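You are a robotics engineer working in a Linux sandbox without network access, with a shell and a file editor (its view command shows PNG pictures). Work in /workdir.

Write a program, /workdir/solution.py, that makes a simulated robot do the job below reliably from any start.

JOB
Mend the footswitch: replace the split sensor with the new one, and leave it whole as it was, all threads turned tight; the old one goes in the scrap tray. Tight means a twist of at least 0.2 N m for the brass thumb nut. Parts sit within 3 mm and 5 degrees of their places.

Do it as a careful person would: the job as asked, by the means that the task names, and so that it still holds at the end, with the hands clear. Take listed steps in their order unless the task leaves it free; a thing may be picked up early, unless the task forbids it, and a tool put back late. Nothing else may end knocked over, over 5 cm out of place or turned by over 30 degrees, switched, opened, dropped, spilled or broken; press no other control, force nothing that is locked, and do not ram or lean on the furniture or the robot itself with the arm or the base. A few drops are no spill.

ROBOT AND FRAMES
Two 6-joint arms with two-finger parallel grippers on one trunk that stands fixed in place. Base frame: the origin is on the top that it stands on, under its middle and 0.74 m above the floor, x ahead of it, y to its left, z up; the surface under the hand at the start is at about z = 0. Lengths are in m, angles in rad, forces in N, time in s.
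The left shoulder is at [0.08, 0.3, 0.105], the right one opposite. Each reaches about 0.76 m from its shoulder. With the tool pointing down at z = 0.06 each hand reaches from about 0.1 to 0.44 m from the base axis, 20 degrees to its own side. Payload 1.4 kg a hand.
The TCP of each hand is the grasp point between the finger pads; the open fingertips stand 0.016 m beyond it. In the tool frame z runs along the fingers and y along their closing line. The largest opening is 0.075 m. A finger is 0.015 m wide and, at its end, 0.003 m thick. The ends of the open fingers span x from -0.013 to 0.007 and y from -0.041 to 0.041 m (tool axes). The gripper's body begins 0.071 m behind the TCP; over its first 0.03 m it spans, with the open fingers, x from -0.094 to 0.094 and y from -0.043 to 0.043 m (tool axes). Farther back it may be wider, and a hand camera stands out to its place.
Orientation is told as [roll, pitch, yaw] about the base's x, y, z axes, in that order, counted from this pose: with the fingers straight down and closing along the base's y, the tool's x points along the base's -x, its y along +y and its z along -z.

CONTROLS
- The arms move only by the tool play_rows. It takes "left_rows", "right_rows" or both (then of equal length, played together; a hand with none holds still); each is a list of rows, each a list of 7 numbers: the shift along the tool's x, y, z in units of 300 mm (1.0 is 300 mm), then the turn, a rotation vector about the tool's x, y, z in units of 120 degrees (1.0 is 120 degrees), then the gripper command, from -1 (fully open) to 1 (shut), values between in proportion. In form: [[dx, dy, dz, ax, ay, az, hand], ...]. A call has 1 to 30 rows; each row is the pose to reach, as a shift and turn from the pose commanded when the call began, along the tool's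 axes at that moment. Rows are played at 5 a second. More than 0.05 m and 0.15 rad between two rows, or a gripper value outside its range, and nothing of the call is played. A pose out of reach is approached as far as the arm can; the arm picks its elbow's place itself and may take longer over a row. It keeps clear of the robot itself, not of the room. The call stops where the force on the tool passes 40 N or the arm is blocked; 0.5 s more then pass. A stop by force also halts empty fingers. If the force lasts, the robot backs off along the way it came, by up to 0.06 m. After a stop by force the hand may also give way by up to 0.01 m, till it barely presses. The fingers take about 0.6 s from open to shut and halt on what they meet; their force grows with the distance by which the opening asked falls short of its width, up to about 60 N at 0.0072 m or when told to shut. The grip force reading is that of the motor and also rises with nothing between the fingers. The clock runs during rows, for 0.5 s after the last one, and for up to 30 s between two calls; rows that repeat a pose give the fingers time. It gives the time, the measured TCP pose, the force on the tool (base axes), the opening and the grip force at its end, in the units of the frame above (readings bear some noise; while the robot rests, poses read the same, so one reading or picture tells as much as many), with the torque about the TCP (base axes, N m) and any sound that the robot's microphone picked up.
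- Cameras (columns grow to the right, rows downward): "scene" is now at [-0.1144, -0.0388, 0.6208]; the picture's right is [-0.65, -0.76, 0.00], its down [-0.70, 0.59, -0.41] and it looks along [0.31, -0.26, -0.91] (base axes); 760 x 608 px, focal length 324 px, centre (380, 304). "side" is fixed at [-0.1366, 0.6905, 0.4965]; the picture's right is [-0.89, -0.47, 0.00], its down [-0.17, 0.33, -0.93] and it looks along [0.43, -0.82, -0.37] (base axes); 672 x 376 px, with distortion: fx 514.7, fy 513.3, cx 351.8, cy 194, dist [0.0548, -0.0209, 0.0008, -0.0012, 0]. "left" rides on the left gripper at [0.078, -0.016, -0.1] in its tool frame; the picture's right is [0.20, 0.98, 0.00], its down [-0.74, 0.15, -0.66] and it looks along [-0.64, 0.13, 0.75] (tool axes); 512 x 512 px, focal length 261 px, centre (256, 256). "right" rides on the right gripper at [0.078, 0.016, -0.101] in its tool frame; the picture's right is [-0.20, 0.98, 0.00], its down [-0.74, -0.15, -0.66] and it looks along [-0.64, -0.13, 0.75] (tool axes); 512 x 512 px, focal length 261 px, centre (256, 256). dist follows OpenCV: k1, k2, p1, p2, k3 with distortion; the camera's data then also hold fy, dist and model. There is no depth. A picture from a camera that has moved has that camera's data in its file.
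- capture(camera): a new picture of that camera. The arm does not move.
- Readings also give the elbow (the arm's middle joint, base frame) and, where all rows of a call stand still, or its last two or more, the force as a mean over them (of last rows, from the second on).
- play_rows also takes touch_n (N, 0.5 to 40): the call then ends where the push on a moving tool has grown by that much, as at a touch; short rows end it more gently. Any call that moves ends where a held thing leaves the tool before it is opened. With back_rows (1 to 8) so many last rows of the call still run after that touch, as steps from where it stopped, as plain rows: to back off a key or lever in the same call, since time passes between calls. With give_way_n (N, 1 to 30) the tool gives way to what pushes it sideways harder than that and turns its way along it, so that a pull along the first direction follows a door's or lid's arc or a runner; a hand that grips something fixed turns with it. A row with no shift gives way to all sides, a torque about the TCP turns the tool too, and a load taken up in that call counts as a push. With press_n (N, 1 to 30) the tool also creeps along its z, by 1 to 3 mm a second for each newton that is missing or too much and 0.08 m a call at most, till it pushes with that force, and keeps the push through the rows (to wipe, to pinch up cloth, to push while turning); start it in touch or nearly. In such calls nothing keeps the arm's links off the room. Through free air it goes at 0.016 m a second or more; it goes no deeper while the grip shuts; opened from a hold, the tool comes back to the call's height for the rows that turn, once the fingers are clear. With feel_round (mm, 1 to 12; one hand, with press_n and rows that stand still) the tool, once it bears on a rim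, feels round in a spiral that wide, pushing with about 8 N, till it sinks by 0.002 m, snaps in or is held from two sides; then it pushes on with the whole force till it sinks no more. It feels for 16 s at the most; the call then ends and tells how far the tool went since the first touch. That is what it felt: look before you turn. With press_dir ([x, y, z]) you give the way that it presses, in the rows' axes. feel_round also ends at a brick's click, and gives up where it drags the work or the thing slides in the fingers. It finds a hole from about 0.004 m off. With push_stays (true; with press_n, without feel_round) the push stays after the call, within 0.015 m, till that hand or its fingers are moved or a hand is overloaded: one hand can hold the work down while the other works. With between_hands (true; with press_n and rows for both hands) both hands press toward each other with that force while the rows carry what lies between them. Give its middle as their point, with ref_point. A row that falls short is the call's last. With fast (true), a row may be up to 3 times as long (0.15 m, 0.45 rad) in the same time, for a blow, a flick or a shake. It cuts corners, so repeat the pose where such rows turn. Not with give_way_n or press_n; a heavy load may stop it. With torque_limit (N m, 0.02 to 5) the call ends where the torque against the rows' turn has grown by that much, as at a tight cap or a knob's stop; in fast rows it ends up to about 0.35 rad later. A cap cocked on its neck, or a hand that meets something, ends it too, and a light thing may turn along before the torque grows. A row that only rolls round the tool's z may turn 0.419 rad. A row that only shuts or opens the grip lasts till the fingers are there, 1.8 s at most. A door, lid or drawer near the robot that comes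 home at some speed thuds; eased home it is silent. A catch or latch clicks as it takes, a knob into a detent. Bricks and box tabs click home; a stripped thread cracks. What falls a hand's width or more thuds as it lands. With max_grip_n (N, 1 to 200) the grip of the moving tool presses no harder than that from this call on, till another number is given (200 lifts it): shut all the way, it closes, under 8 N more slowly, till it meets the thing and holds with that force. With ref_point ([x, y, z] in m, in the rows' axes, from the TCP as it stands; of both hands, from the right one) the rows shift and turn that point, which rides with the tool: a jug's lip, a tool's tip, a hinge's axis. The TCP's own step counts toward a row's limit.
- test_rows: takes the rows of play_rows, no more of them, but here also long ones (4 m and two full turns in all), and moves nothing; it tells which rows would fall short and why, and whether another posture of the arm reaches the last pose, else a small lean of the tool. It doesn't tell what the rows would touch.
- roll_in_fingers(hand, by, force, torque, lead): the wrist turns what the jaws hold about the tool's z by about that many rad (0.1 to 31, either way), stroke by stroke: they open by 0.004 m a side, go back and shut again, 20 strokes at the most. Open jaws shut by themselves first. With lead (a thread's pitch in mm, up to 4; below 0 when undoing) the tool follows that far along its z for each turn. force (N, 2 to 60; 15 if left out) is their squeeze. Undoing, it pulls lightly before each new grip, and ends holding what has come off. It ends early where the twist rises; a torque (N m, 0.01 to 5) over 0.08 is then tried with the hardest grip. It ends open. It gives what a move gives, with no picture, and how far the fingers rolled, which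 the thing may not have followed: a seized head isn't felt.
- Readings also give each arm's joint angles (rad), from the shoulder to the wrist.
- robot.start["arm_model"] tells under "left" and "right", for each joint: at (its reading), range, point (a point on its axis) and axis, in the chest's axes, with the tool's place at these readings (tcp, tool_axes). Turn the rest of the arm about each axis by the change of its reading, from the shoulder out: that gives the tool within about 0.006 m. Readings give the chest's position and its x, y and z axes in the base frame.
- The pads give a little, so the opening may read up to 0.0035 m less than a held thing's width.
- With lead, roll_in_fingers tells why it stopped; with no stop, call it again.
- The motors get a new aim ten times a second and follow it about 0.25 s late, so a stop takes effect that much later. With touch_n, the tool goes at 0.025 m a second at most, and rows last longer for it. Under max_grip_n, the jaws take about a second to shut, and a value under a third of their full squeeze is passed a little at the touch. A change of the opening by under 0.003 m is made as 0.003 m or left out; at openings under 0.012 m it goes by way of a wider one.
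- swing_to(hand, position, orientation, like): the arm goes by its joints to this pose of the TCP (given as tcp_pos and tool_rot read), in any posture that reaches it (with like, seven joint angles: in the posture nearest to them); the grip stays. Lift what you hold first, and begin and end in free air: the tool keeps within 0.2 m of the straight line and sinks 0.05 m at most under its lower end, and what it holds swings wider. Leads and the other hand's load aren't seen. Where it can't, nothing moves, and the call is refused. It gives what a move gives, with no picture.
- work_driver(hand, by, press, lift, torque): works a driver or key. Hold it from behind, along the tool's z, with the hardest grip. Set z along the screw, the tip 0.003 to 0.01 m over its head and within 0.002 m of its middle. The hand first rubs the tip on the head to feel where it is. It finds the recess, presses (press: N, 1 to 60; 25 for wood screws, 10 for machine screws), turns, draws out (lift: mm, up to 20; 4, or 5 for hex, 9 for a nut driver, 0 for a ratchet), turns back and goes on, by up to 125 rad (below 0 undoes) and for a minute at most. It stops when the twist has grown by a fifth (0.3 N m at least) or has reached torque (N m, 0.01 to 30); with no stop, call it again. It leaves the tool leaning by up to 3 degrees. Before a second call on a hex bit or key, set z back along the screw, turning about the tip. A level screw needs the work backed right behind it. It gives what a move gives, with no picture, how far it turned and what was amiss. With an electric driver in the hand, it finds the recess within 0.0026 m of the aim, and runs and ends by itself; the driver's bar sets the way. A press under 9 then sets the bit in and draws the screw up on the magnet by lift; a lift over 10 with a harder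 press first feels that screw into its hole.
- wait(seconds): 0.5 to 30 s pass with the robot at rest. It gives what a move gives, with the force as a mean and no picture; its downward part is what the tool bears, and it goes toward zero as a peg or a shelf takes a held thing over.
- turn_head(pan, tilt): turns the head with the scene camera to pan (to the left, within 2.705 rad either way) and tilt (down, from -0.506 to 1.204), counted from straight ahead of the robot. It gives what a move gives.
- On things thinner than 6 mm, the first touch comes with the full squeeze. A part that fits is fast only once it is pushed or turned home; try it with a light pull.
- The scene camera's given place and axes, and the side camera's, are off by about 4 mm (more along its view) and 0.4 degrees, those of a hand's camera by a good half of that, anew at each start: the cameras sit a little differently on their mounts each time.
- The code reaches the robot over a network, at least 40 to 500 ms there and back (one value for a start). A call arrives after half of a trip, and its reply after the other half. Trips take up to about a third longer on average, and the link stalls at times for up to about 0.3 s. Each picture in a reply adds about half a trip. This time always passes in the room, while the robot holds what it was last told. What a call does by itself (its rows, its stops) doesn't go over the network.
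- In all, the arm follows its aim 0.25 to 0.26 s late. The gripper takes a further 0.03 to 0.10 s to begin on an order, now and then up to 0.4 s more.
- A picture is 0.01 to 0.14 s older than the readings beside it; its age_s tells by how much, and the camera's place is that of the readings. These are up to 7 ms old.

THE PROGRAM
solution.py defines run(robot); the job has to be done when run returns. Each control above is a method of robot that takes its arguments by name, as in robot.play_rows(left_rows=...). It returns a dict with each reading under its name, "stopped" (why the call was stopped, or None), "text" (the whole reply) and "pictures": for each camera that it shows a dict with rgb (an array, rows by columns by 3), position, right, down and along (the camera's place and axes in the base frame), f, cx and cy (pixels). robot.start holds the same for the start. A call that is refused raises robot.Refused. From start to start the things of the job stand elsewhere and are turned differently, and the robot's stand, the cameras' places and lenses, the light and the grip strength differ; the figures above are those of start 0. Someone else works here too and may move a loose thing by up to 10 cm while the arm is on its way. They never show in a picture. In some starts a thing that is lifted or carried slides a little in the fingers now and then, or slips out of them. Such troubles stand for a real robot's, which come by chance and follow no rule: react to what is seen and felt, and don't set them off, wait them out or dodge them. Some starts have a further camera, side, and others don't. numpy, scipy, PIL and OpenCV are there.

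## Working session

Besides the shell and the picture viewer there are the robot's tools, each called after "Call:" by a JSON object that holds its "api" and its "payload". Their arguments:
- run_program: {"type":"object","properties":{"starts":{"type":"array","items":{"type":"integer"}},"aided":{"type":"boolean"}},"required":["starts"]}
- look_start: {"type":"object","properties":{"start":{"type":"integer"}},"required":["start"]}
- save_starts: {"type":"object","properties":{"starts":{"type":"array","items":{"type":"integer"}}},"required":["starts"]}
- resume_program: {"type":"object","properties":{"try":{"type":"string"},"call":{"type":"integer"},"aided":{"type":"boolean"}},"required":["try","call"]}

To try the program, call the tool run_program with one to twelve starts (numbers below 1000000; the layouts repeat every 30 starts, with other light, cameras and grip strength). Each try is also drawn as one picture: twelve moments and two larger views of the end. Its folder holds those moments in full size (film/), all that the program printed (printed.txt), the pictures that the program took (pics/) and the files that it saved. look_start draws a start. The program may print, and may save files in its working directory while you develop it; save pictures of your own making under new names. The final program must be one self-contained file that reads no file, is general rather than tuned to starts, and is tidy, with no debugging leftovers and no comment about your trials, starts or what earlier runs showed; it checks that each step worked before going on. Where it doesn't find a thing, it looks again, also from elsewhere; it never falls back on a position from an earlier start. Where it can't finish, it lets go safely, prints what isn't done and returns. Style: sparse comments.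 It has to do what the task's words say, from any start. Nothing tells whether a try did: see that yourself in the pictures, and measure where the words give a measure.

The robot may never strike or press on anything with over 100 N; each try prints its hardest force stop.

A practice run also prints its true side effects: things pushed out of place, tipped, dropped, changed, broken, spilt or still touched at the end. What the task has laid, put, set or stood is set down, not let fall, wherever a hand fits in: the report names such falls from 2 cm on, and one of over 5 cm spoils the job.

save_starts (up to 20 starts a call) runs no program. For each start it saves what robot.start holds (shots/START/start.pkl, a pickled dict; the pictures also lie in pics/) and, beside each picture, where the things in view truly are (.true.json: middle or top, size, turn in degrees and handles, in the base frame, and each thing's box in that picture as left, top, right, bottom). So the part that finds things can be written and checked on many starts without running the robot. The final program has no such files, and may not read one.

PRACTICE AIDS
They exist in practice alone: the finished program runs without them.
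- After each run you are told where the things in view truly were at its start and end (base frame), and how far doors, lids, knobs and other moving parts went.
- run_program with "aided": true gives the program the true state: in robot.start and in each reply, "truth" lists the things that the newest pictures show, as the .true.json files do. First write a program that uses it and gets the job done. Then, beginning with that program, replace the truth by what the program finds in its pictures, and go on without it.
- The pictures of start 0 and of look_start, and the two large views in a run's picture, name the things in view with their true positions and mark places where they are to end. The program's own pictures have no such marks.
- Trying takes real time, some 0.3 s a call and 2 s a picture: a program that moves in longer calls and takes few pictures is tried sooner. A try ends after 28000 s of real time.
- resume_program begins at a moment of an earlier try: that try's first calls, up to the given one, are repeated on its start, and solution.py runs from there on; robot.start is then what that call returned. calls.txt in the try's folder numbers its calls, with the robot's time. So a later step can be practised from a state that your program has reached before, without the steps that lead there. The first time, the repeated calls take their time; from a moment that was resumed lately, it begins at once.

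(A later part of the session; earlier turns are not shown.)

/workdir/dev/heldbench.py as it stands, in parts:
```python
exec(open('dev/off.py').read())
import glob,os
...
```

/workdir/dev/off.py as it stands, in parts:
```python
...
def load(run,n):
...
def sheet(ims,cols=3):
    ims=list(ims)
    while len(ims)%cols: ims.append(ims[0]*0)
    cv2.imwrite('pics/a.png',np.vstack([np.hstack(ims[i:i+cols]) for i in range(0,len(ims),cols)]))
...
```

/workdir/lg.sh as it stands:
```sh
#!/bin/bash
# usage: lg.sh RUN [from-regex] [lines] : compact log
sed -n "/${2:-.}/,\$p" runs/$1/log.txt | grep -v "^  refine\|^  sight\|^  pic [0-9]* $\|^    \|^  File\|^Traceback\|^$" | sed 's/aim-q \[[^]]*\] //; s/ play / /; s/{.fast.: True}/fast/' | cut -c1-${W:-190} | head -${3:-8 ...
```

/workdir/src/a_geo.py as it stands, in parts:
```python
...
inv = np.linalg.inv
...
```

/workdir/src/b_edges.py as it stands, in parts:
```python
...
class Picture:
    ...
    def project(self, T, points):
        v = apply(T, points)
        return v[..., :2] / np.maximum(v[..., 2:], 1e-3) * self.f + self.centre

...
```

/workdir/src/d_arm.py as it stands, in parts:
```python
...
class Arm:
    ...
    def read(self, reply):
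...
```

Call:
{"api": "run_program", "payload": {"starts": [157,160,171,173,175,176,178,182], "aided": true}}

```text
start 157: the program ran to its end; ended at 856 s after 613 calls; force stops 0; side effects: none; picture: runs/025_start157/film.png
truly, at the start (base frame, m): sensor middle [0.251, 0.019, 0.008], turned 159.0 degrees; red pressure bar middle [0.257, -0.29, 0.037], turned -90.0 degrees; brass thumb nut middle [0.257, -0.193, 0.039], turned -90.0 degrees; brass thumb nut middle [0.257, -0.387, 0.039], turned -90.0 degrees; split sensor middle [0.257, -0.29, 0.019], turned -90.0 degrees; scrap tray top [0.247, -0.565, 0.004], turned -64.0 degrees; yellow lead middle [0.344, 0.29, 0.003]; red lead middle [0.344, 0.36, 0.003]; green lead middle [0.344, 0.22, 0.003]; sensor mount middle [0.257, -0.29, 0.022], turned -90.0 degrees; teal t-shirt middle [0.53, -0.166, 0.046], its own corners (two of the hem, then the upper outer ends) [[0.629, -0.209, 0.002], [0.597, -0.19, 0.002], [0.627, -0.127, 0.031], [0.626, -0.14, 0.004]], the middle of its top edge [0.472, -0.145, 0.079], 13% lying open; yellow jack plug middle [0.217, 0.312, 0.007], turned -96.0 degrees; yellow jack plug middle [0.217, 0.268, 0.007], turned -114.0 degrees; red jack plug middle [0.217, 0.338, 0.007], turned -95.0 degrees; green jack plug middle [0.217, 0.242, 0.007], turned -111.0 degrees; red jack plug middle [0.217, 0.382, 0.007], turned -95.0 degrees
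truly, at the end (base frame, m): sensor middle [0.251, -0.291, 0.019], turned 88.0 degrees; red pressure bar middle [0.251, -0.29, 0.037], turned -92.0 degrees; brass thumb nut middle [0.255, -0.194, 0.039], turned -144.0 degrees; brass thumb nut middle [0.248, -0.387, 0.039], turned 93.0 degrees; split sensor middle [0.242, -0.557, 0.012], turned -62.0 degrees; scrap tray top [0.247, -0.565, 0.004], turned -64.0 degrees; yellow lead middle [0.344, 0.29, 0.003]; red lead middle [0.344, 0.36, 0.003]; sensor mount middle [0.252, -0.291, 0.022], turned -92.0 degrees; green lead middle [0.344, 0.22, 0.003]; yellow jack plug middle [0.217, 0.312, 0.007], turned -96.0 degrees; yellow jack plug middle [0.217, 0.268, 0.007], turned -114.0 degrees; green jack plug middle [0.217, 0.242, 0.007], turned -111.0 degrees; green jack plug middle [0.217, 0.198, 0.007], turned -101.0 degrees; scrap tray middle [0.247, -0.565, 0.014], turned -64.0 degrees; empty drink can middle [0.052, -0.47, 0.058], turned -15.0 degrees
MISHAP the left nut slipped out
MISHAP the right nut slipped out
MISHAP the fingers missed the right nut
MISHAP the right nut slipped out
MISHAP the right nut is not seen on its stud
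MISHAP the right nut does not come free
MISHAP the right nut is on its stud
MISHAP a nut does not get tight
MISHAP a nut does not get tight
MISHAP the right nut is not seen on its stud
MISHAP the right nut does not come free
MISHAP the right nut slipped out
Stopped: the right nut slipped out. Not done: put back and tighten the right nut.

start 160: the program ran to its end; ended at 570 s after 343 calls; force stops 0; side effects: none; picture: runs/025_start160/film.png
truly, at the start (base frame, m): sensor middle [0.25, 0.032, 0.008], turned -33.0 degrees; red pressure bar middle [0.257, -0.29, 0.037], turned -90.0 degrees; brass thumb nut middle [0.257, -0.193, 0.039], turned -90.0 degrees; brass thumb nut middle [0.257, -0.387, 0.039], turned -90.0 degrees; split sensor middle [0.257, -0.29, 0.019], turned -90.0 degrees; scrap tray top [0.227, -0.577, 0.004], turned -77.0 degrees; yellow lead middle [0.344, 0.29, 0.003]; red lead middle [0.344, 0.36, 0.003]; green lead middle [0.344, 0.22, 0.003]; sensor mount middle [0.257, -0.29, 0.022], turned -90.0 degrees; teal t-shirt middle [0.53, -0.166, 0.046], its own corners (two of the hem, then the upper outer ends) [[0.629, -0.209, 0.002], [0.597, -0.19, 0.002], [0.627, -0.127, 0.031], [0.626, -0.14, 0.004]], the middle of its top edge [0.472, -0.145, 0.079], 13% lying open; yellow jack plug middle [0.217, 0.312, 0.007], turned -96.0 degrees; yellow jack plug middle [0.217, 0.268, 0.007], turned -114.0 degrees; red jack plug middle [0.217, 0.338, 0.007], turned -95.0 degrees; green jack plug middle [0.217, 0.242, 0.007], turned -111.0 degrees; red jack plug middle [0.217, 0.382, 0.007], turned -95.0 degrees
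truly, at the end (base frame, m): sensor middle [0.256, -0.289, 0.019], turned -90.0 degrees; red pressure bar middle [0.256, -0.29, 0.037], turned -90.0 degrees; brass thumb nut middle [0.256, -0.193, 0.039], turned -174.0 degrees; brass thumb nut middle [0.257, -0.387, 0.039], turned -161.0 degrees; split sensor middle [0.226, -0.574, 0.012], turned -78.0 degrees; scrap tray top [0.227, -0.577, 0.004], turned -77.0 degrees; yellow lead middle [0.344, 0.29, 0.003]; red lead middle [0.344, 0.36, 0.003]; sensor mount middle [0.256, -0.29, 0.022], turned -90.0 degrees; green lead middle [0.344, 0.22, 0.003]; yellow jack plug middle [0.217, 0.312, 0.007], turned -96.0 degrees; yellow jack plug middle [0.217, 0.268, 0.007], turned -114.0 degrees; red jack plug middle [0.217, 0.338, 0.007], turned -95.0 degrees; green jack plug middle [0.217, 0.242, 0.007], turned -111.0 degrees; red jack plug middle [0.217, 0.382, 0.007], turned -95.0 degrees; green jack plug middle [0.217, 0.198, 0.007], turned -101.0 degrees

start 171: the program ran to its end; ended at 629 s after 330 calls; force stops 0; side effects: none; picture: runs/025_start171/film.png
truly, at the start (base frame, m): sensor middle [0.277, 0.048, 0.008], turned -95.0 degrees; red pressure bar middle [0.257, -0.29, 0.037], turned -90.0 degrees; brass thumb nut middle [0.257, -0.193, 0.039], turned -90.0 degrees; brass thumb nut middle [0.257, -0.387, 0.039], turned -90.0 degrees; split sensor middle [0.257, -0.29, 0.019], turned -90.0 degrees; scrap tray top [0.206, -0.559, 0.004], turned -113.0 degrees; yellow lead middle [0.344, 0.29, 0.003]; red lead middle [0.344, 0.36, 0.003]; green lead middle [0.344, 0.22, 0.003]; sensor mount middle [0.257, -0.29, 0.022], turned -90.0 degrees; teal t-shirt middle [0.53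, -0.166, 0.046], its own corners (two of the hem, then the upper outer ends) [[0.629, -0.209, 0.002], [0.597, -0.19, 0.002], [0.627, -0.127, 0.031], [0.626, -0.14, 0.004]], the middle of its top edge [0.472, -0.145, 0.079], 13% lying open; yellow jack plug middle [0.217, 0.312, 0.007], turned -96.0 degrees; yellow jack plug middle [0.217, 0.268, 0.007], turned -114.0 degrees; red jack plug middle [0.217, 0.338, 0.007], turned -95.0 degrees; green jack plug middle [0.217, 0.242, 0.007], turned -111.0 degrees; red jack plug middle [0.217, 0.382, 0.007], turned -95.0 degrees
truly, at the end (base frame, m): sensor middle [0.256, -0.29, 0.019], turned -90.0 degrees; red pressure bar middle [0.255, -0.29, 0.037], turned -90.0 degrees; brass thumb nut middle [0.256, -0.193, 0.039], turned 171.0 degrees; brass thumb nut middle [0.256, -0.387, 0.039], turned 177.0 degrees; split sensor middle [0.2, -0.568, 0.012], turned -114.0 degrees; scrap tray top [0.206, -0.559, 0.004], turned -113.0 degrees; yellow lead middle [0.344, 0.29, 0.003]; sensor mount middle [0.256, -0.29, 0.022], turned -90.0 degrees; red lead middle [0.344, 0.36, 0.003]; green lead middle [0.344, 0.22, 0.003]; yellow jack plug middle [0.217, 0.312, 0.007], turned -96.0 degrees; yellow jack plug middle [0.217, 0.268, 0.007], turned -114.0 degrees; red jack plug middle [0.217, 0.338, 0.007], turned -95.0 degrees; green jack plug middle [0.217, 0.242, 0.007], turned -111.0 degrees; red jack plug middle [0.217, 0.382, 0.007], turned -95.0 degrees; green jack plug middle [0.217, 0.198, 0.007], turned -101.0 degrees

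start 173: the program ran to its end; ended at 617 s after 332 calls; force stops 0; side effects: none; picture: runs/025_start173/film.png
truly, at the start (base frame, m): sensor middle [0.211, 0.354, 0.008], turned 16.0 degrees; red pressure bar middle [0.207, 0.06, 0.037], turned -90.0 degrees; brass thumb nut middle [0.207, 0.157, 0.039], turned -90.0 degrees; brass thumb nut middle [0.207, -0.037, 0.039], turned -90.0 degrees; split sensor middle [0.207, 0.06, 0.019], turned -90.0 degrees; scrap tray top [0.21, -0.224, 0.004], turned -78.0 degrees; footswitch leaflet middle [0.496, -0.238, 0.133], turned -92.0 degrees; teal t-shirt middle [0.48, 0.184, 0.046], its own corners (two of the hem, then the upper outer ends) [[0.579, 0.141, 0.002], [0.547, 0.16, 0.002], [0.577, 0.223, 0.031], [0.576, 0.21, 0.004]], the middle of its top edge [0.422, 0.205, 0.079], 13% lying open; scrap tray middle [0.21, -0.224, 0.014], turned -78.0 degrees; blue lead middle [0.294, -0.545, 0.003]; green lead middle [0.294, 0.57, 0.003]; sensor mount middle [0.207, 0.06, 0.022], turned -90.0 degrees; blue jack plug middle [0.167, -0.523, 0.007], turned 94.0 degrees; green jack plug middle [0.167, 0.548, 0.007], turned -101.0 degrees; blue jack plug middle [0.167, -0.567, 0.007], turned -94.0 degrees; yellow lead middle [0.294, 0.64, 0.003]
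truly, at the end (base frame, m): sensor middle [0.206, 0.061, 0.019], turned -90.0 degrees; red pressure bar middle [0.206, 0.061, 0.037], turned -90.0 degrees; brass thumb nut middle [0.206, 0.157, 0.039], turned -153.0 degrees; brass thumb nut middle [0.207, -0.037, 0.039], turned 130.0 degrees; split sensor middle [0.211, -0.225, 0.012], turned -78.0 degrees; scrap tray top [0.21, -0.224, 0.004], turned -78.0 degrees; scrap tray middle [0.21, -0.224, 0.014], turned -78.0 degrees; blue lead middle [0.294, -0.545, 0.003]; blue jack plug middle [0.167, -0.523, 0.007], turned 94.0 degrees; green lead middle [0.294, 0.57, 0.003]; blue jack plug middle [0.167, -0.567, 0.007], turned -94.0 degrees; footswitch leaflet middle [0.496, -0.238, 0.133], turned -92.0 degrees; teal t-shirt middle [0.48, 0.184, 0.046], its own corners (two of the hem, then the upper outer ends) [[0.579, 0.141, 0.002], [0.547, 0.16, 0.002], [0.577, 0.223, 0.031], [0.576, 0.21, 0.004]], the middle of its top edge [0.422, 0.205, 0.079], 13% lying open; yellow lead middle [0.294, 0.64, 0.003]; sensor mount middle [0.207, 0.06, 0.022], turned -90.0 degrees; empty drink can middle [0.002, -0.12, 0.058], turned -15.0 degrees

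start 175: the program ran to its end; ended at 549 s after 322 calls; force stops 0; side effects: none; picture: runs/025_start175/film.png
truly, at the start (base frame, m): sensor middle [0.252, -0.025, 0.008], turned -87.0 degrees; red pressure bar middle [0.257, -0.29, 0.037], turned -90.0 degrees; brass thumb nut middle [0.257, -0.193, 0.039], turned -90.0 degrees; brass thumb nut middle [0.257, -0.387, 0.039], turned -90.0 degrees; split sensor middle [0.257, -0.29, 0.019], turned -90.0 degrees; scrap tray top [0.246, -0.566, 0.004], turned -95.0 degrees; yellow lead middle [0.344, 0.29, 0.003]; red lead middle [0.344, 0.36, 0.003]; green lead middle [0.344, 0.22, 0.003]; sensor mount middle [0.257, -0.29, 0.022], turned -90.0 degrees; teal t-shirt middle [0.53, -0.166, 0.046], its own corners (two of the hem, then the upper outer ends) [[0.629, -0.209, 0.002], [0.597, -0.19, 0.002], [0.627, -0.127, 0.031], [0.626, -0.14, 0.004]], the middle of its top edge [0.472, -0.145, 0.079], 13% lying open; yellow jack plug middle [0.217, 0.312, 0.007], turned -96.0 degrees; yellow jack plug middle [0.217, 0.268, 0.007], turned -114.0 degrees; red jack plug middle [0.217, 0.338, 0.007], turned -95.0 degrees; green jack plug middle [0.217, 0.242, 0.007], turned -111.0 degrees; red jack plug middle [0.217, 0.382, 0.007], turned -95.0 degrees
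truly, at the end (base frame, m): sensor middle [0.256, -0.291, 0.019], turned -90.0 degrees; red pressure bar middle [0.256, -0.29, 0.037], turned -90.0 degrees; brass thumb nut middle [0.257, -0.193, 0.039], turned 174.0 degrees; brass thumb nut middle [0.257, -0.387, 0.039], turned 172.0 degrees; split sensor middle [0.245, -0.58, 0.012], turned -94.0 degrees; scrap tray top [0.246, -0.566, 0.004], turned -95.0 degrees; yellow lead middle [0.344, 0.29, 0.003]; sensor mount middle [0.257, -0.29, 0.022], turned -90.0 degrees; red lead middle [0.344, 0.36, 0.003]; green lead middle [0.344, 0.22, 0.003]; yellow jack plug middle [0.217, 0.312, 0.007], turned -96.0 degrees; yellow jack plug middle [0.217, 0.268, 0.007], turned -114.0 degrees; red jack plug middle [0.217, 0.338, 0.007], turned -95.0 degrees; green jack plug middle [0.217, 0.242, 0.007], turned -111.0 degrees; red jack plug middle [0.217, 0.382, 0.007], turned -95.0 degrees; green jack plug middle [0.217, 0.198, 0.007], turned -101.0 degrees

start 176: the program ran to its end; ended at 657 s after 354 calls; force stops 0; side effects: none; picture: runs/025_start176/film.png
truly, at the start (base frame, m): sensor middle [0.188, 0.378, 0.008], turned -167.0 degrees; red pressure bar middle [0.207, 0.06, 0.037], turned -90.0 degrees; brass thumb nut middle [0.207, 0.157, 0.039], turned -90.0 degrees; brass thumb nut middle [0.207, -0.037, 0.039], turned -90.0 degrees; split sensor middle [0.207, 0.06, 0.019], turned -90.0 degrees; scrap tray top [0.199, -0.209, 0.004], turned -110.0 degrees; footswitch leaflet middle [0.491, -0.167, 0.133], turned -78.0 degrees; teal t-shirt middle [0.48, 0.184, 0.046], its own corners (two of the hem, then the upper outer ends) [[0.579, 0.141, 0.002], [0.547, 0.16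, 0.002], [0.577, 0.223, 0.031], [0.576, 0.21, 0.004]], the middle of its top edge [0.422, 0.205, 0.079], 13% lying open; scrap tray middle [0.199, -0.209, 0.014], turned -110.0 degrees; blue lead middle [0.294, -0.545, 0.003]; green lead middle [0.294, 0.57, 0.003]; sensor mount middle [0.207, 0.06, 0.022], turned -90.0 degrees; blue jack plug middle [0.167, -0.523, 0.007], turned 94.0 degrees; green jack plug middle [0.167, 0.548, 0.007], turned -101.0 degrees; blue jack plug middle [0.167, -0.567, 0.007], turned -94.0 degrees; yellow lead middle [0.294, 0.64, 0.003]
truly, at the end (base frame, m): sensor middle [0.207, 0.061, 0.019], turned 90.0 degrees; red pressure bar middle [0.206, 0.061, 0.037], turned -90.0 degrees; brass thumb nut middle [0.207, 0.157, 0.039], turned 174.0 degrees; brass thumb nut middle [0.207, -0.037, 0.039], turned -35.0 degrees; split sensor middle [0.199, -0.21, 0.012], turned -110.0 degrees; scrap tray top [0.199, -0.209, 0.004], turned -110.0 degrees; scrap tray middle [0.199, -0.209, 0.014], turned -110.0 degrees; blue lead middle [0.294, -0.545, 0.003]; blue jack plug middle [0.167, -0.523, 0.007], turned 94.0 degrees; green jack plug middle [0.167, 0.548, 0.007], turned -101.0 degrees; green lead middle [0.294, 0.57, 0.003]; blue jack plug middle [0.167, -0.567, 0.007], turned -94.0 degrees; green jack plug middle [0.167, 0.592, 0.007], turned -111.0 degrees; footswitch leaflet middle [0.491, -0.167, 0.133], turned -78.0 degrees; teal t-shirt middle [0.481, 0.184, 0.046], its own corners (two of the hem, then the upper outer ends) [[0.579, 0.141, 0.002], [0.547, 0.16, 0.002], [0.577, 0.223, 0.031], [0.576, 0.21, 0.004]], the middle of its top edge [0.422, 0.205, 0.079], 13% lying open; yellow jack plug middle [0.167, 0.618, 0.007],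 turned -114.0 degrees

start 178: the program ran to its end; ended at 525 s after 321 calls; force stops 0; side effects: none; picture: runs/025_start178/film.png
truly, at the start (base frame, m): sensor middle [0.271, 0.031, 0.008], turned -35.0 degrees; red pressure bar middle [0.257, -0.29, 0.037], turned -90.0 degrees; brass thumb nut middle [0.257, -0.193, 0.039], turned -90.0 degrees; brass thumb nut middle [0.257, -0.387, 0.039], turned -90.0 degrees; split sensor middle [0.257, -0.29, 0.019], turned -90.0 degrees; scrap tray top [0.21, -0.554, 0.004], turned -93.0 degrees; yellow lead middle [0.344, 0.29, 0.003]; red lead middle [0.344, 0.36, 0.003]; green lead middle [0.344, 0.22, 0.003]; sensor mount middle [0.257, -0.29, 0.022], turned -90.0 degrees; teal t-shirt middle [0.53, -0.166, 0.046], its own corners (two of the hem, then the upper outer ends) [[0.629, -0.209, 0.002], [0.597, -0.19, 0.002], [0.627, -0.127, 0.031], [0.626, -0.14, 0.004]], the middle of its top edge [0.472, -0.145, 0.079], 13% lying open; yellow jack plug middle [0.217, 0.312, 0.007], turned -96.0 degrees; yellow jack plug middle [0.217, 0.268, 0.007], turned -114.0 degrees; red jack plug middle [0.217, 0.338, 0.007], turned -95.0 degrees; green jack plug middle [0.217, 0.242, 0.007], turned -111.0 degrees; red jack plug middle [0.217, 0.382, 0.007], turned -95.0 degrees
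truly, at the end (base frame, m): sensor middle [0.256, -0.29, 0.019], turned -90.0 degrees; red pressure bar middle [0.255, -0.289, 0.037], turned -90.0 degrees; brass thumb nut middle [0.256, -0.193, 0.039], turned 176.0 degrees; brass thumb nut middle [0.256, -0.387, 0.039], turned -169.0 degrees; split sensor middle [0.192, -0.553, 0.012], turned -86.0 degrees; scrap tray top [0.193, -0.558, 0.004], turned -88.0 degrees; yellow lead middle [0.344, 0.29, 0.003]; sensor mount middle [0.256, -0.29, 0.022], turned -90.0 degrees; red lead middle [0.344, 0.36, 0.003]; green lead middle [0.344, 0.22, 0.003]; yellow jack plug middle [0.217, 0.312, 0.007], turned -96.0 degrees; yellow jack plug middle [0.217, 0.268, 0.007], turned -114.0 degrees; red jack plug middle [0.217, 0.338, 0.007], turned -95.0 degrees; green jack plug middle [0.217, 0.242, 0.007], turned -111.0 degrees; red jack plug middle [0.217, 0.382, 0.007], turned -95.0 degrees; green jack plug middle [0.217, 0.198, 0.007], turned -101.0 degrees

start 182: the program ran to its end; ended at 566 s after 322 calls; force stops 0; side effects: none; picture: runs/025_start182/film.png
truly, at the start (base frame, m): sensor middle [0.241, -0.002, 0.008], turned -120.0 degrees; red pressure bar middle [0.257, -0.29, 0.037], turned -90.0 degrees; brass thumb nut middle [0.257, -0.193, 0.039], turned -90.0 degrees; brass thumb nut middle [0.257, -0.387, 0.039], turned -90.0 degrees; split sensor middle [0.257, -0.29, 0.019], turned -90.0 degrees; scrap tray top [0.265, -0.565, 0.004], turned -85.0 degrees; yellow lead middle [0.344, 0.29, 0.003]; red lead middle [0.344, 0.36, 0.003]; green lead middle [0.344, 0.22, 0.003]; sensor mount middle [0.257, -0.29, 0.022], turned -90.0 degrees; teal t-shirt middle [0.53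, -0.166, 0.046], its own corners (two of the hem, then the upper outer ends) [[0.629, -0.209, 0.002], [0.597, -0.19, 0.002], [0.627, -0.127, 0.031], [0.626, -0.14, 0.004]], the middle of its top edge [0.472, -0.145, 0.079], 13% lying open; yellow jack plug middle [0.217, 0.312, 0.007], turned -96.0 degrees; yellow jack plug middle [0.217, 0.268, 0.007], turned -114.0 degrees; red jack plug middle [0.217, 0.338, 0.007], turned -95.0 degrees; green jack plug middle [0.217, 0.242, 0.007], turned -111.0 degrees; red jack plug middle [0.217, 0.382, 0.007], turned -95.0 degrees
truly, at the end (base frame, m): sensor middle [0.257, -0.29, 0.019], turned -90.0 degrees; red pressure bar middle [0.256, -0.29, 0.037], turned -91.0 degrees; brass thumb nut middle [0.257, -0.193, 0.039], turned -141.0 degrees; brass thumb nut middle [0.256, -0.387, 0.039], turned -167.0 degrees; split sensor middle [0.263, -0.562, 0.012], turned -86.0 degrees; scrap tray top [0.265, -0.565, 0.004], turned -85.0 degrees; yellow lead middle [0.344, 0.29, 0.003]; sensor mount middle [0.256, -0.29, 0.022], turned -90.0 degrees; red lead middle [0.344, 0.36, 0.003]; green lead middle [0.344, 0.22, 0.003]; yellow jack plug middle [0.217, 0.312, 0.007], turned -96.0 degrees; yellow jack plug middle [0.217, 0.268, 0.007], turned -114.0 degrees; red jack plug middle [0.217, 0.338, 0.007], turned -95.0 degrees; green jack plug middle [0.217, 0.242, 0.007], turned -111.0 degrees; red jack plug middle [0.217, 0.382, 0.007], turned -95.0 degrees; green jack plug middle [0.217, 0.198, 0.007], turned -101.0 degrees
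```

```bash
cd /workdir; W=135 ./lg.sh 025_start157 "checkpoint nut0" 2000 | grep -v "^t, arm\|^<run_path>" > /tmp/l.txt; wc -l /tmp/l.txt; grep -n MISHAP /tmp/l.txt; sed -n 1,95p /tmp/l.txt | sed 's/brass thumb nut/nut/g'
```

```text
329 /tmp/l.txt
30:MISHAP the right nut is not seen on its stud
48:MISHAP the right nut does not come free
53:MISHAP the right nut is on its stud
164:MISHAP a nut does not get tight
282:MISHAP a nut does not get tight
288:MISHAP the right nut is not seen on its stud
307:MISHAP the right nut does not come free
324:MISHAP the right nut slipped out
=== checkpoint nut0 call 316 sim 481.1 real 810
  484s r 8  [36.3 -112.7 84.4|-0.0 -0.2 -30.5] w38.0 F [-1.4, 0.7, -0.5] M 0.0 G 0.0  
  pic 94 nut [0.294, -0.4, 0.018] yaw -101.0 tilt 180 z [0.011, 0.025]
  spot right nut [36.8 -111.1 10.2|0.0 0.0 0.0] 0.91
  486s r 3  [37.0 -110.0 45.5|0.2 -0.1 -30.0] w38.0 F [1.2, 0.4, 0.3] M -0.04 G 0.0  
  pic 95 nut [0.294, -0.4, 0.018] yaw -101.0 tilt 180 z [0.011, 0.025]
  spot right nut [36.7 -110.5 10.2|0.0 0.0 0.0] 0.91
  487s r 2  [36.0 -110.1 29.8|-0.0 -0.1 -30.3] w38.0 F [0.8, 0.0, 1.6] M -0.03 G 0.1  
  488s r 1  [35.4 -109.7 28.7|0.2 0.0 -30.0] w25.5 F [-1.7, 0.6, 2.5] M 0.01 G 15.9  
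  pic 96 nut [0.294, -0.4, 0.018] yaw -102.0 tilt 180 z [0.011, 0.025]
  held [0.0 1.3 -1.1|-0.1 0.0 -0.0] 0.3 [36.8 -110.0 10.2|0.0 -0.2 60.2]
  490s r 2  [34.8 -109.0 35.0|0.2 0.2 -29.7] w25.5 F [1.5, -0.2, -2.0] M -0.03 G 15.4  
  491s r 5  [35.9 -110.2 64.9|0.1 0.2 -30.2] w25.5 F [-0.4, 0.6, -1.9] M 0.01 G 15.6  
  pic 97 nut [0.294, -0.401, 0.053] yaw -102.0 tilt 180 z [0.046, 0.06]
  held [0.0 1.7 -1.1|-0.1 -0.0 0.0] 0.42 [37.2 -111.3 45.7|0.3 -0.0 59.7]
  493s r 2  [-1.7 -97.1 66.0|0.1 0.4 -30.0] w25.5 F [2.5, -0.2, 0.8] M -0.03 G 15.7  
  pic 98 nut [0.256, -0.387, 0.055] yaw -102.0 tilt 179 z [0.048, 0.062]
  held [0.0 1.2 -1.1|-0.1 -0.0 0.0] 0.4 [-1.0 -97.3 47.3|0.5 -0.1 60.1]
  494s r 1  [-1.3 -95.5 65.5|0.1 0.1 -30.2] w25.5 F [1.5, -2.0, -0.4] M 0.02 G 15.9  
  pic 99 nut [0.257, -0.387, 0.054] yaw -102.0 tilt 180 z [0.047, 0.061]
  held [0.0 1.2 -1.1|-0.1 -0.0 0.0] 0.33 [-0.4 -96.9 46.8|0.2 -0.1 59.6]
  miss 0.42
  496s r 3  [-1.0 -96.0 55.5|-0.1 -0.0 -29.7] w25.5 F [0.1, 0.0, 0.2] M 0.0 G 15.6  
  pic 100 nut [0.257, -0.386, 0.045] yaw -102.0 tilt 180 z [0.037, 0.052]
  held [-0.1 1.2 -1.1|-0.1 -0.0 0.0] 0.38 [-0.1 -96.4 37.0|0.1 0.0 60.2]
  497s r 1  [-1.2 -95.3 55.2|-0.1 0.1 -29.8] w39.5 F [-0.1, -0.5, 0.2] M -0.01 G 0.1  
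  498s r 3  [-2.2 -95.6 76.5|-0.1 -0.0 -29.9] w39.5 F [0.6, -0.4, -1.1] M -0.01 G 0.1  
  503s r 20  [-2.0 -97.2 79.1|0.2 -0.0 97.4] w39.5 F [0.8, 1.0, 0.8] M -0.03 G 0.1  
  pic 101 nut [0.257, -0.386, 0.039] yaw -102.0 tilt 180 z [0.032, 0.046]
MISHAP the right nut is not seen on its stud
l last):
  510s r 28  [-1.0 -96.9 86.0|-0.3 0.4 -83.8] w39.5 F [0.9, 0.7, 0.0] M 0.04 G 0.1  
  511s r 1  [-1.6 -96.8 85.2|0.1 0.2 -90.1] w39.5 F [0.7, 0.3, 0.9] M 0.01 G 0.0  
  pic 102 nut [0.257, -0.386, 0.039] yaw -102.0 tilt 180 z [0.032, 0.046]
  spot right nut [-2.0 -109.0 10.2|0.0 0.0 0.0] 0.96
  512s r 1  [-6.3 -110.9 76.0|1.4 0.8 -90.0] w39.5 F [0.6, -0.4, 0.0] M -0.04 G 0.1  
  513s r 3  [-6.2 -110.8 41.6|1.3 0.9 -90.1] w39.5 F [0.0, 0.2, 1.1] M 0.04 G 0.1  
  pic 103 nut [0.257, -0.386, 0.039] yaw -102.0 tilt 180 z [0.032, 0.046]
  spot right nut [-1.7 -111.1 6.7|0.0 0.0 0.0] 1.0
  515s r 2  [-3.9 -108.2 29.3|-0.1 0.2 -90.1] w39.5 F [-0.9, -0.7, 0.5] M -0.02 G 0.1  
  516s r 1  [-1.7 -108.6 29.1|0.4 0.1 -90.2] w25.5 F [0.6, -0.8, 1.9] M -0.02 G 21.3  
  pic 104 nut [0.256, -0.386, 0.039] yaw -102.0 tilt 180 z [0.032, 0.046]
  held [-0.0 1.4 -2.0|0.2 0.0 0.0] 0.15 [-0.7 -109.2 11.0|-0.0 -0.5 -0.1]
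  517s r 2  [-0.8 -108.1 32.4|0.6 0.4 -90.3] w25.5 F [2.2, -0.5, -5.0] M 0.04 G 21.3  
  519s r 5  [-3.5 -105.5 51.0|-1.1 0.8 -90.3] w25.5 F [1.4, 0.4, -12.8] M -0.14 G 20.8  
  521s r 7  [-3.4 -108.4 30.6|-0.1 -0.1 -90.5] w25.5 F [-1.4, 1.0, 4.4] M 0.03 G 21.5  
  522s r 1  [-3.6 -107.9 28.6|-0.5 0.3 -90.3] w39.5 F [-0.1, -0.2, 0.4] M -0.05 G 0.2  
MISHAP the right nut does not come free
  523s r 5  [-2.7 -107.7 79.1|-0.6 0.3 -90.4] w39.5 F [-0.1, -0.5, -1.2] M 0.01 G 0.0  
  525s r 5  [-4.7 -109.8 87.5|0.1 -0.0 -120.9] w39.5 F [1.4, -0.1, -0.8] M 0.04 G 0.0  
  pic 105 nut [0.254, -0.387, 0.039] yaw -103.0 tilt 180 z [0.032, 0.046]
  spot right nut [-7.5 -103.8 12.5|0.0 0.0 0.0] 0.96
MISHAP the right nut is on its stud
  532s r 28  [-1.9 -99.0 82.9|0.6 2.5 64.8] w39.5 F [1.9, -0.3, 1.6] M -0.06 G 0.1  
  534s r 5  [-0.4 -97.5 79.9|-0.2 0.2 97.5] w39.5 F [-1.1, -0.6, -1.0] M -0.02 G 0.0  
  pic 106 nut [0.254, -0.387, 0.039] yaw -103.0 tilt 180 z [0.032, 0.046]
  535s r 4  [-0.8 -96.6 49.4|0.2 -0.0 97.6] w39.5 F [0.5, -0.1, 0.6] M -0.01 G 0.0  
  pic 107 nut [0.254, -0.387, 0.039] yaw -103.0 tilt 180 z [0.032, 0.046]
  536s r 1  [0.2 -96.4 50.6|0.1 0.0 92.1] w39.5 F [0.6, -0.4, -0.3] M 0.03 G 0.1  
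  538s r 1  [0.2 -96.6 50.4|0.4 0.0 91.7] w25.7 F [-1.0, -0.7, 0.8] M 0.01 G 53.0  
  539s r 3 fast [1.3 -97.2 50.4|-0.1 -0.1 67.7] w25.7 F [-2.7, -0.6, 0.6] M 0.02 G 52.2  
  540s r 3 fast [0.7 -98.2 50.5|-0.2 -0.1 43.4] w25.7 F [-0.5, 0.1, -0.4] M 0.01 G 52.4  
  542s r 3 fast [1.6 -98.6 50.6|-0.3 -0.1 19.7] w25.7 F [-1.6, 0.2, 0.7] M -0.02 G 52.4  
  543s r 3 fast [1.1 -98.9 50.1|-0.6 -0.3 -4.4] w25.7 F [-1.9, -0.2, 0.3] M 0.05 G 52.6  
  544s r 3 fast [0.7 -99.8 50.2|-0.5 -0.3 -28.6] w25.7 F [-0.8, 1.0, -0.1] M 0.06 G 52.3  
  545s r 3 fast [0.1 -100.3 50.6|-0.5 -0.6 -52.6] w25.7 F [0.0, -0.2, -0.3] M 0.01 G 52.5  
  546s r 3 fast [-0.7 -100.5 50.8|-0.3 -0.8 -76.5] w25.7 F [0.8, -1.9, 0.2] M 0.06 G 52.4  
  548s r 3 fast [-1.1 -100.7 50.8|-0.2 -0.8 -101.0] w25.7 F [1.8, -1.5, -1.2] M 0.02 G 52.7  
  549s r 4 fast [-1.8 -100.0 51.0|0.3 -0.7 -125.0] w25.7 F [0.2, -1.3, 0.1] M 0.01 G 52.2  
  550s r 3 fast [-2.1 -98.6 51.0|0.3 -0.6 -148.9] w25.7 F [-0.6, -1.0, -0.1] M 0.03 G 52.8  
  551s r 1  [-1.8 -97.9 50.9|0.2 -0.4 -149.1] w37.7 F [0.2, -1.9, 0.7] M 0.01 G 0.1  
  555s r 14 fast [-0.7 -96.6 50.5|0.3 -0.3 97.3] w37.7 F [-0.6, 0.7, 0.6] M 0.03 G 0.0  
  pic 108 nut [0.254, -0.387, 0.039] yaw 17.0 tilt 180 z [0.032, 0.046]
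  556s r 1  [-0.3 -96.3 50.1|0.3 -0.2 91.9] w37.7 F [-1.2, -0.2, -0.6] M 0.03 G 0.1  
  557s r 1  [1.7 -96.6 50.1|-0.1 -0.2 91.9] w24.8 F [0.1, -0.4, 0.3] M 0.04 G 52.3  
  558s r 3 fast [0.6 -97.6 50.7|-0.0 -0.0 67.6] w24.8 F [-1.3, 1.3, -0.2] M -0.04 G 52.0  
  560s r 3 fast [1.0 -97.6 50.1|-0.3 -0.2 43.4] w24.8 F [-0.7, -0.2, 0.1] M 0.05 G 51.8  
  561s r 3 fast [1.7 -98.3 49.9|-0.2 0.0 19.7] w24.8 F [-1.4, -0.5, 0.1] M 0.05 G 52.4  
  562s r 3 fast [1.2 -98.7 50.7|-0.3 -0.3 -4.4] w24.8 F [-1.3, 0.8, -0.4] M -0.02 G 51.8  
  563s r 3 fast [0.7 -99.3 50.9|-0.1 -0.4 -28.5] w24.8 F [-1.7, 0.9, 0.3] M 0.04 G 52.7  
  564s r 3 fast [0.1 -99.5 51.0|-0.1 -0.3 -52.6] w24.8 F [1.3, 0.0, -0.1] M 0.04 G 52.1  
  566s r 3 fast [-0.1 -100.1 51.0|-0.2 -0.6 -76.5] w24.8 F [0.8, -1.5, -0.6] M 0.02 G 51.7  
  567s r 3 fast [-1.0 -99.8 50.5|0.3 -0.6 -101.0] w24.8 F [2.5, -1.7, -0.1] M 0.03 G 51.7  
  568s r 4 fast [-1.1 -99.0 50.7|0.3 -0.5 -125.1] w24.8 F [-0.1, -1.4, -0.7] M 0.01 G 52.3  
  569s r 3 fast [-1.1 -97.9 51.4|0.2 -0.3 -148.9] w24.8 F [1.5, -1.1, 0.2] M 0.04 G 52.3  
  570s r 1  [-1.5 -96.9 51.2|0.1 -0.4 -148.9] w37.7 F [0.3, -0.8, 0.3] M 0.01 G 0.0  
  574s r 14 fast [-1.4 -97.3 49.9|0.3 -0.4 97.4] w37.7 F [-1.1, -0.1, 0.3] M -0.05 G 0.0  
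  pic 109 nut [0.254, -0.387, 0.039] yaw 139.0 tilt 180 z [0.032, 0.046]
  575s r 1  [-1.2 -96.4 50.0|0.4 0.1 92.0] w37.7 F [-2.1, -0.6, -0.4] M 0.03 G 0.1  
  576s r 1  [1.2 -97.2 50.5|0.1 0.1 91.8] w25.7 F [1.7, -0.3, 0.3] M 0.01 G 51.9  
  577s r 3 fast [0.9 -97.2 50.1|0.0 -0.1 67.4] w25.7 F [-1.6, -0.3, -0.3] M 0.04 G 51.9  
  578s r 3 fast [1.1 -97.8 50.9|-0.1 0.1 43.4] w25.7 F [-2.1, 0.6, -0.4] M 0.06 G 52.5  
  579s r 3 fast [1.5 -98.3 50.9|-0.1 -0.2 19.6] w25.7 F [0.7, 1.4, -0.3] M 0.02 G 52.7  
  580s r 3 fast [0.0 -98.7 50.4|-0.2 -0.0 -4.8] w25.7 F [-1.4, 1.1, 0.3] M 0.04 G 52.7  
  582s r 3 fast [0.3 -99.1 50.2|-0.3 -0.2 -28.6] w25.7 F [-1.4, 0.4, 1.1] M 0.03 G 52.2  
```

```bash
cd /workdir; W=135 ./lg.sh 025_start157 . 2000 | grep -v "^t, arm\|^<run_path>\|^l last" | sed 's/brass thumb nut/nut/g' > /tmp/l.txt; grep -n "MISHAP\|checkpoint" /tmp/l.txt | head -8; a=$(grep -n MISHAP /tmp/l.txt | sed -n 1p | cut -d: -f1); sed -n "$((a-7)),$((a+4))p" /tmp/l.txt; echo ...; a=$(grep -n MISHAP /tmp/l.txt | sed -n 2p | cut -d: -f1); sed -n "$((a-9)),$((a+52))p" /tmp/l.txt
```

```text
10:=== checkpoint survey call 8 sim 16.0 real 33
49:MISHAP the left nut slipped out
72:=== checkpoint undo0 call 63 sim 120.2 real 196
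107:MISHAP the right nut slipped out
146:MISHAP the fingers missed the right nut
175:MISHAP the right nut slipped out
201:=== checkpoint undo1 call 156 sim 271.6 real 448
224:=== checkpoint baroff call 173 sim 289.4 real 477
  pic 11 nut [0.252, -0.196, 0.055] yaw 4.0 tilt 1 z [0.048, 0.062]
  held [0.2 1.9 1.4|-0.5 -0.0 0.0] 0.7 [-4.3 94.5 46.7|0.5 -0.6 -116.3]
  100s r 20  [35.8 108.1 68.4|0.0 -0.5 30.0] w25.5 F [-2.2, -1.3, -1.6] M -0.01 G 19.9  
  pic 12 nut [0.291, -0.179, 0.055] yaw -120.0 tilt 1 z [0.048, 0.062]
  held [0.1 1.9 1.4|-0.5 -0.0 0.0] 0.64 [36.1 110.5 47.5|0.2 -0.4 120.1]
  102s r 3  [34.5 110.0 42.1|0.1 -0.3 30.0] w23.5 F [0.0, 0.8, 2.4] M -0.01 G 0.1 stopped in row 3 (right hand): the held thing left th
  103s r 0 restart [34.3 110.2 42.5|0.2 -0.3 30.0] w23.5 F [0.9, -0.3, 0.1] M -0.04 G 0.1  
MISHAP the left nut slipped out
~~~~~~~~~~~^^^^^^^^^^^^^^^^^^^^^^^^^^^^^
  104s r 1  [34.3 110.1 42.5|0.2 -0.3 30.0] w39.5 F [0.7, 0.1, 0.7] M -0.01 G 0.1  
  105s r 4  [34.8 111.2 79.5|0.2 -0.0 30.0] w39.5 F [-1.0, 0.3, -2.1] M -0.01 G 0.1  
  106s r 1  [36.0 110.4 84.8|-0.1 -0.1 30.0] w39.5 F [-1.3, -0.6, -1.4] M -0.01 G 0.0  
...
  196s r 1  [-0.4 -96.5 56.5|0.1 0.0 -152.1] w25.3 F [0.1, 2.2, -3.3] M -0.03 G 15.5  
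  201s r 24 fast [-1.1 -96.9 60.9|0.0 -0.3 99.7] w25.3 F [0.8, -1.0, -0.1] M -0.03 G 15.9  
  202s r 1  [-1.5 -96.1 64.3|0.0 -0.2 99.8] w25.3 F [0.1, -0.5, -2.0] M 0.0 G 15.4  
  pic 25 nut [0.254, -0.387, 0.053] yaw 27.0 tilt 0 z [0.046, 0.06]
  held [-0.1 0.1 -1.1|0.0 -0.0 0.0] 0.77 [-2.5 -97.6 46.6|-0.1 -0.1 -170.3]
  pic 26 nut [0.254, -0.387, 0.053] yaw 27.0 tilt 0 z [0.046, 0.06]
  held [-0.1 0.1 -1.1|0.0 -0.0 0.0] 0.77 [-2.3 -97.7 46.8|-0.1 -0.2 -170.3]
  205s r 20  [17.9 -105.7 69.4|0.7 1.9 38.0] w22.7 F [-2.2, 0.5, -1.5] M 0.03 G 0.0 stopped in row 10 (right hand): the held thing left
  206s r 0 restart [17.7 -105.5 69.6|0.7 1.9 38.0] w22.7 F [-0.4, 0.2, -0.6] M -0.01 G 0.0  
MISHAP the right nut slipped out
^^^^^^^^^^^^^^^^^^^^^^^^^^^^^^^^^^
  207s r 1  [17.7 -105.3 69.6|0.7 1.9 38.0] w39.8 F [-0.2, -0.4, -0.3] M -0.01 G 0.0  
  208s r 1  [16.3 -104.7 79.1|1.0 2.1 38.0] w39.8 F [-0.5, 1.1, -1.0] M 0.03 G 0.1  
  211s r 10  [17.1 -105.4 85.8|0.1 0.1 -22.1] w39.8 F [1.1, -0.3, -0.2] M 0.01 G 0.1  
  pic 27 nut [0.321, -0.397, 0.013] yaw -159.0 tilt 144 z [-0.003, 0.028]
  spot right nut None 0
  spot right nut [59.1 -105.5 10.2|0.0 0.0 0.0] 0.53
  212s r 2  [52.2 -101.3 87.7|-0.1 0.0 -22.1] w39.8 F [-3.1, 1.0, -1.2] M 0.03 G 0.1  
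  pic 28 nut [0.321, -0.397, 0.013] yaw -159.0 tilt 144 z [-0.003, 0.028]
  spot right nut [59.3 -104.6 11.0|0.0 0.0 0.0] 0.81
  spot right nut [20.3 -384.6 0.0|0.0 0.0 0.0] 0.72
  217s r 10  [19.3 -385.0 87.8|0.2 -0.3 -67.4] w39.8 F [-2.2, 4.2, -1.8] M 0.03 G 0.0  
  spot mount [90.0 34.0 0.0|0.0 0.0 -44.0] 0.0
  pic 29 nut [0.321, -0.397, 0.013] yaw -159.0 tilt 144 z [-0.003, 0.028]
  spot right nut [-3.7 -382.6 0.0|0.0 0.0 0.0] 0.1
  spot right nut [-39.7 -322.6 0.0|0.0 0.0 0.0] 0.38
  221s r 10  [41.1 -102.7 113.9|0.0 0.2 -22.9] w74.7 F [1.0, -1.6, 0.4] M 0.01 G 0.0  
  pic 30 nut [0.321, -0.397, 0.013] yaw -159.0 tilt 144 z [-0.003, 0.028]
  spot right nut [65.3 -108.6 0.0|0.0 0.0 0.0] 0.89
  223s r 3  [67.6 -107.8 84.9|0.1 0.1 -6.9] w38.7 F [-2.4, 0.3, -1.0] M -0.01 G 0.1  
  pic 31 nut [0.346, -0.449, 0.007] yaw -128.0 tilt 179 z [0.0, 0.014]
  spot right nut None 0
  spot right nut [81.3 -144.6 0.0|0.0 0.0 0.0] 0.89
  225s r 3  [82.6 -147.0 84.9|-1.3 0.4 -21.8] w38.7 F [-2.0, 0.9, 0.6] M 0.04 G 0.1  
  spot mount [110.0 8.0 0.0|0.0 0.0 -36.0] 0.0
  pic 32 nut [0.357, -0.476, 0.007] yaw -115.0 tilt 180 z [0.0, 0.014]
  spot right nut None 0
  spot right nut [93.8 -183.9 4.1|0.0 0.0 0.0] 0.83
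  228s r 3  [94.9 -186.8 85.5|-0.9 -0.2 -37.3] w38.7 F [-2.8, 2.2, -2.0] M 0.01 G 0.0  
  spot mount [100.0 66.0 0.0|0.0 0.0 -24.0] 0.0
  pic 33 nut [0.357, -0.476, 0.007] yaw -115.0 tilt 180 z [0.0, 0.014]
  spot right nut [96.9 -187.3 7.1|0.0 0.0 0.0] 0.93
  230s r 4  [96.7 -190.1 42.0|0.1 -0.2 -37.0] w38.7 F [-1.3, 0.3, 3.2] M -0.04 G 0.1  
  spot mount [92.0 -12.0 0.0|0.0 0.0 -20.0] 0.0
  pic 34 nut [0.357, -0.476, 0.007] yaw -115.0 tilt 180 z [0.0, 0.014]
  spot right nut [98.5 -188.2 0.0|0.0 0.0 0.0] 0.95
  233s r 2  [98.5 -189.5 29.8|0.2 -0.6 -37.1] w38.7 F [-2.6, -0.2, 4.8] M -0.05 G 0.2  
  234s r 1  [98.9 -188.3 27.9|0.1 -0.9 -37.1] w24.0 F [-1.8, 0.2, 5.3] M 0.04 G 1.4  
MISHAP the fingers missed the right nut
", line 1170, in attempt
  235s r 1  [98.3 -188.5 25.4|0.1 -0.2 -37.2] w37.7 F [-2.7, 1.0, 4.0] M 0.0 G 0.0  
  237s r 6  [98.2 -189.6 78.1|-0.0 0.3 -37.4] w38.0 F [-0.9, 0.6, -1.4] M -0.01 G 0.1  
  238s r 1  [99.4 -188.5 83.1|-0.0 0.2 -36.6] w38.0 F [0.0, 0.4, -0.6] M 0.0 G 0.2  
  spot mount [80.0 66.0 0.0|0.0 0.0 -24.0] 0.0
  pic 35 nut [0.357, -0.476, 0.007] yaw -115.0 tilt 180 z [0.0, 0.014]
  spot right nut [100.7 -188.3 -0.0|0.0 0.0 0.0] 0.99
  240s r 5  [100.5 -192.2 27.7|0.5 -1.4 -37.1] w38.0 F [-0.3, 0.3, 0.3] M 0.01 G 0.1  
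  spot mount [98.0 66.0 0.0|0.0 0.0 -16.0] 0.0
  pic 36 nut [0.357, -0.476, 0.007] yaw -115.0 tilt 180 z [0.0, 0.014]
  spot right nut [101.7 -194.4 -9.0|0.0 0.0 0.0] 0.97
  243s r 1  [97.1 -187.8 35.3|0.1 0.2 -36.9] w38.0 F [-1.6, 1.0, -1.7] M 0.01 G 0.1  
  spot mount [106.0 54.0 0.0|0.0 0.0 8.0] 0.0
```

```bash
cd /workdir; cat > /tmp/t.py <<'EOF'
exec(open('dev/off.py').read())
ims=[]
def crop(n,c,half=45):
    p=load('025_start157',n)
    u=p.project(inv(p.pose),np.array(c))
    S=500/(2*half)
    im=cv2.warpAffine(np.ascontiguousarray(p.rgb[...,::-1]).astype(np.uint8),np.array([[S,0,-(u[0]-half)*S],[0,S,-(u[1]-half)*S]]),(500,500),flags=cv2.INTER_CUBIC)
    im=(255*(im/255.)**0.7).astype(np.uint8)
    cv2.putText(im,str(n),(5,20),0,.7,(0,255,0),2); return im
ims=[crop(25,(-0.002,-0.097,0.053)),crop(28,(0.064,-0.107,0.013)),crop(34,(0.1,-0.186,0.007)),crop(95,(0.037,-0.11,0.018)),crop(98,(0,-0.097,0.055)),crop(101,(0,-0.097,0.039))]
sheet(ims,3)
EOF
python3 /tmp/t.py
```

```text
(no output)
```

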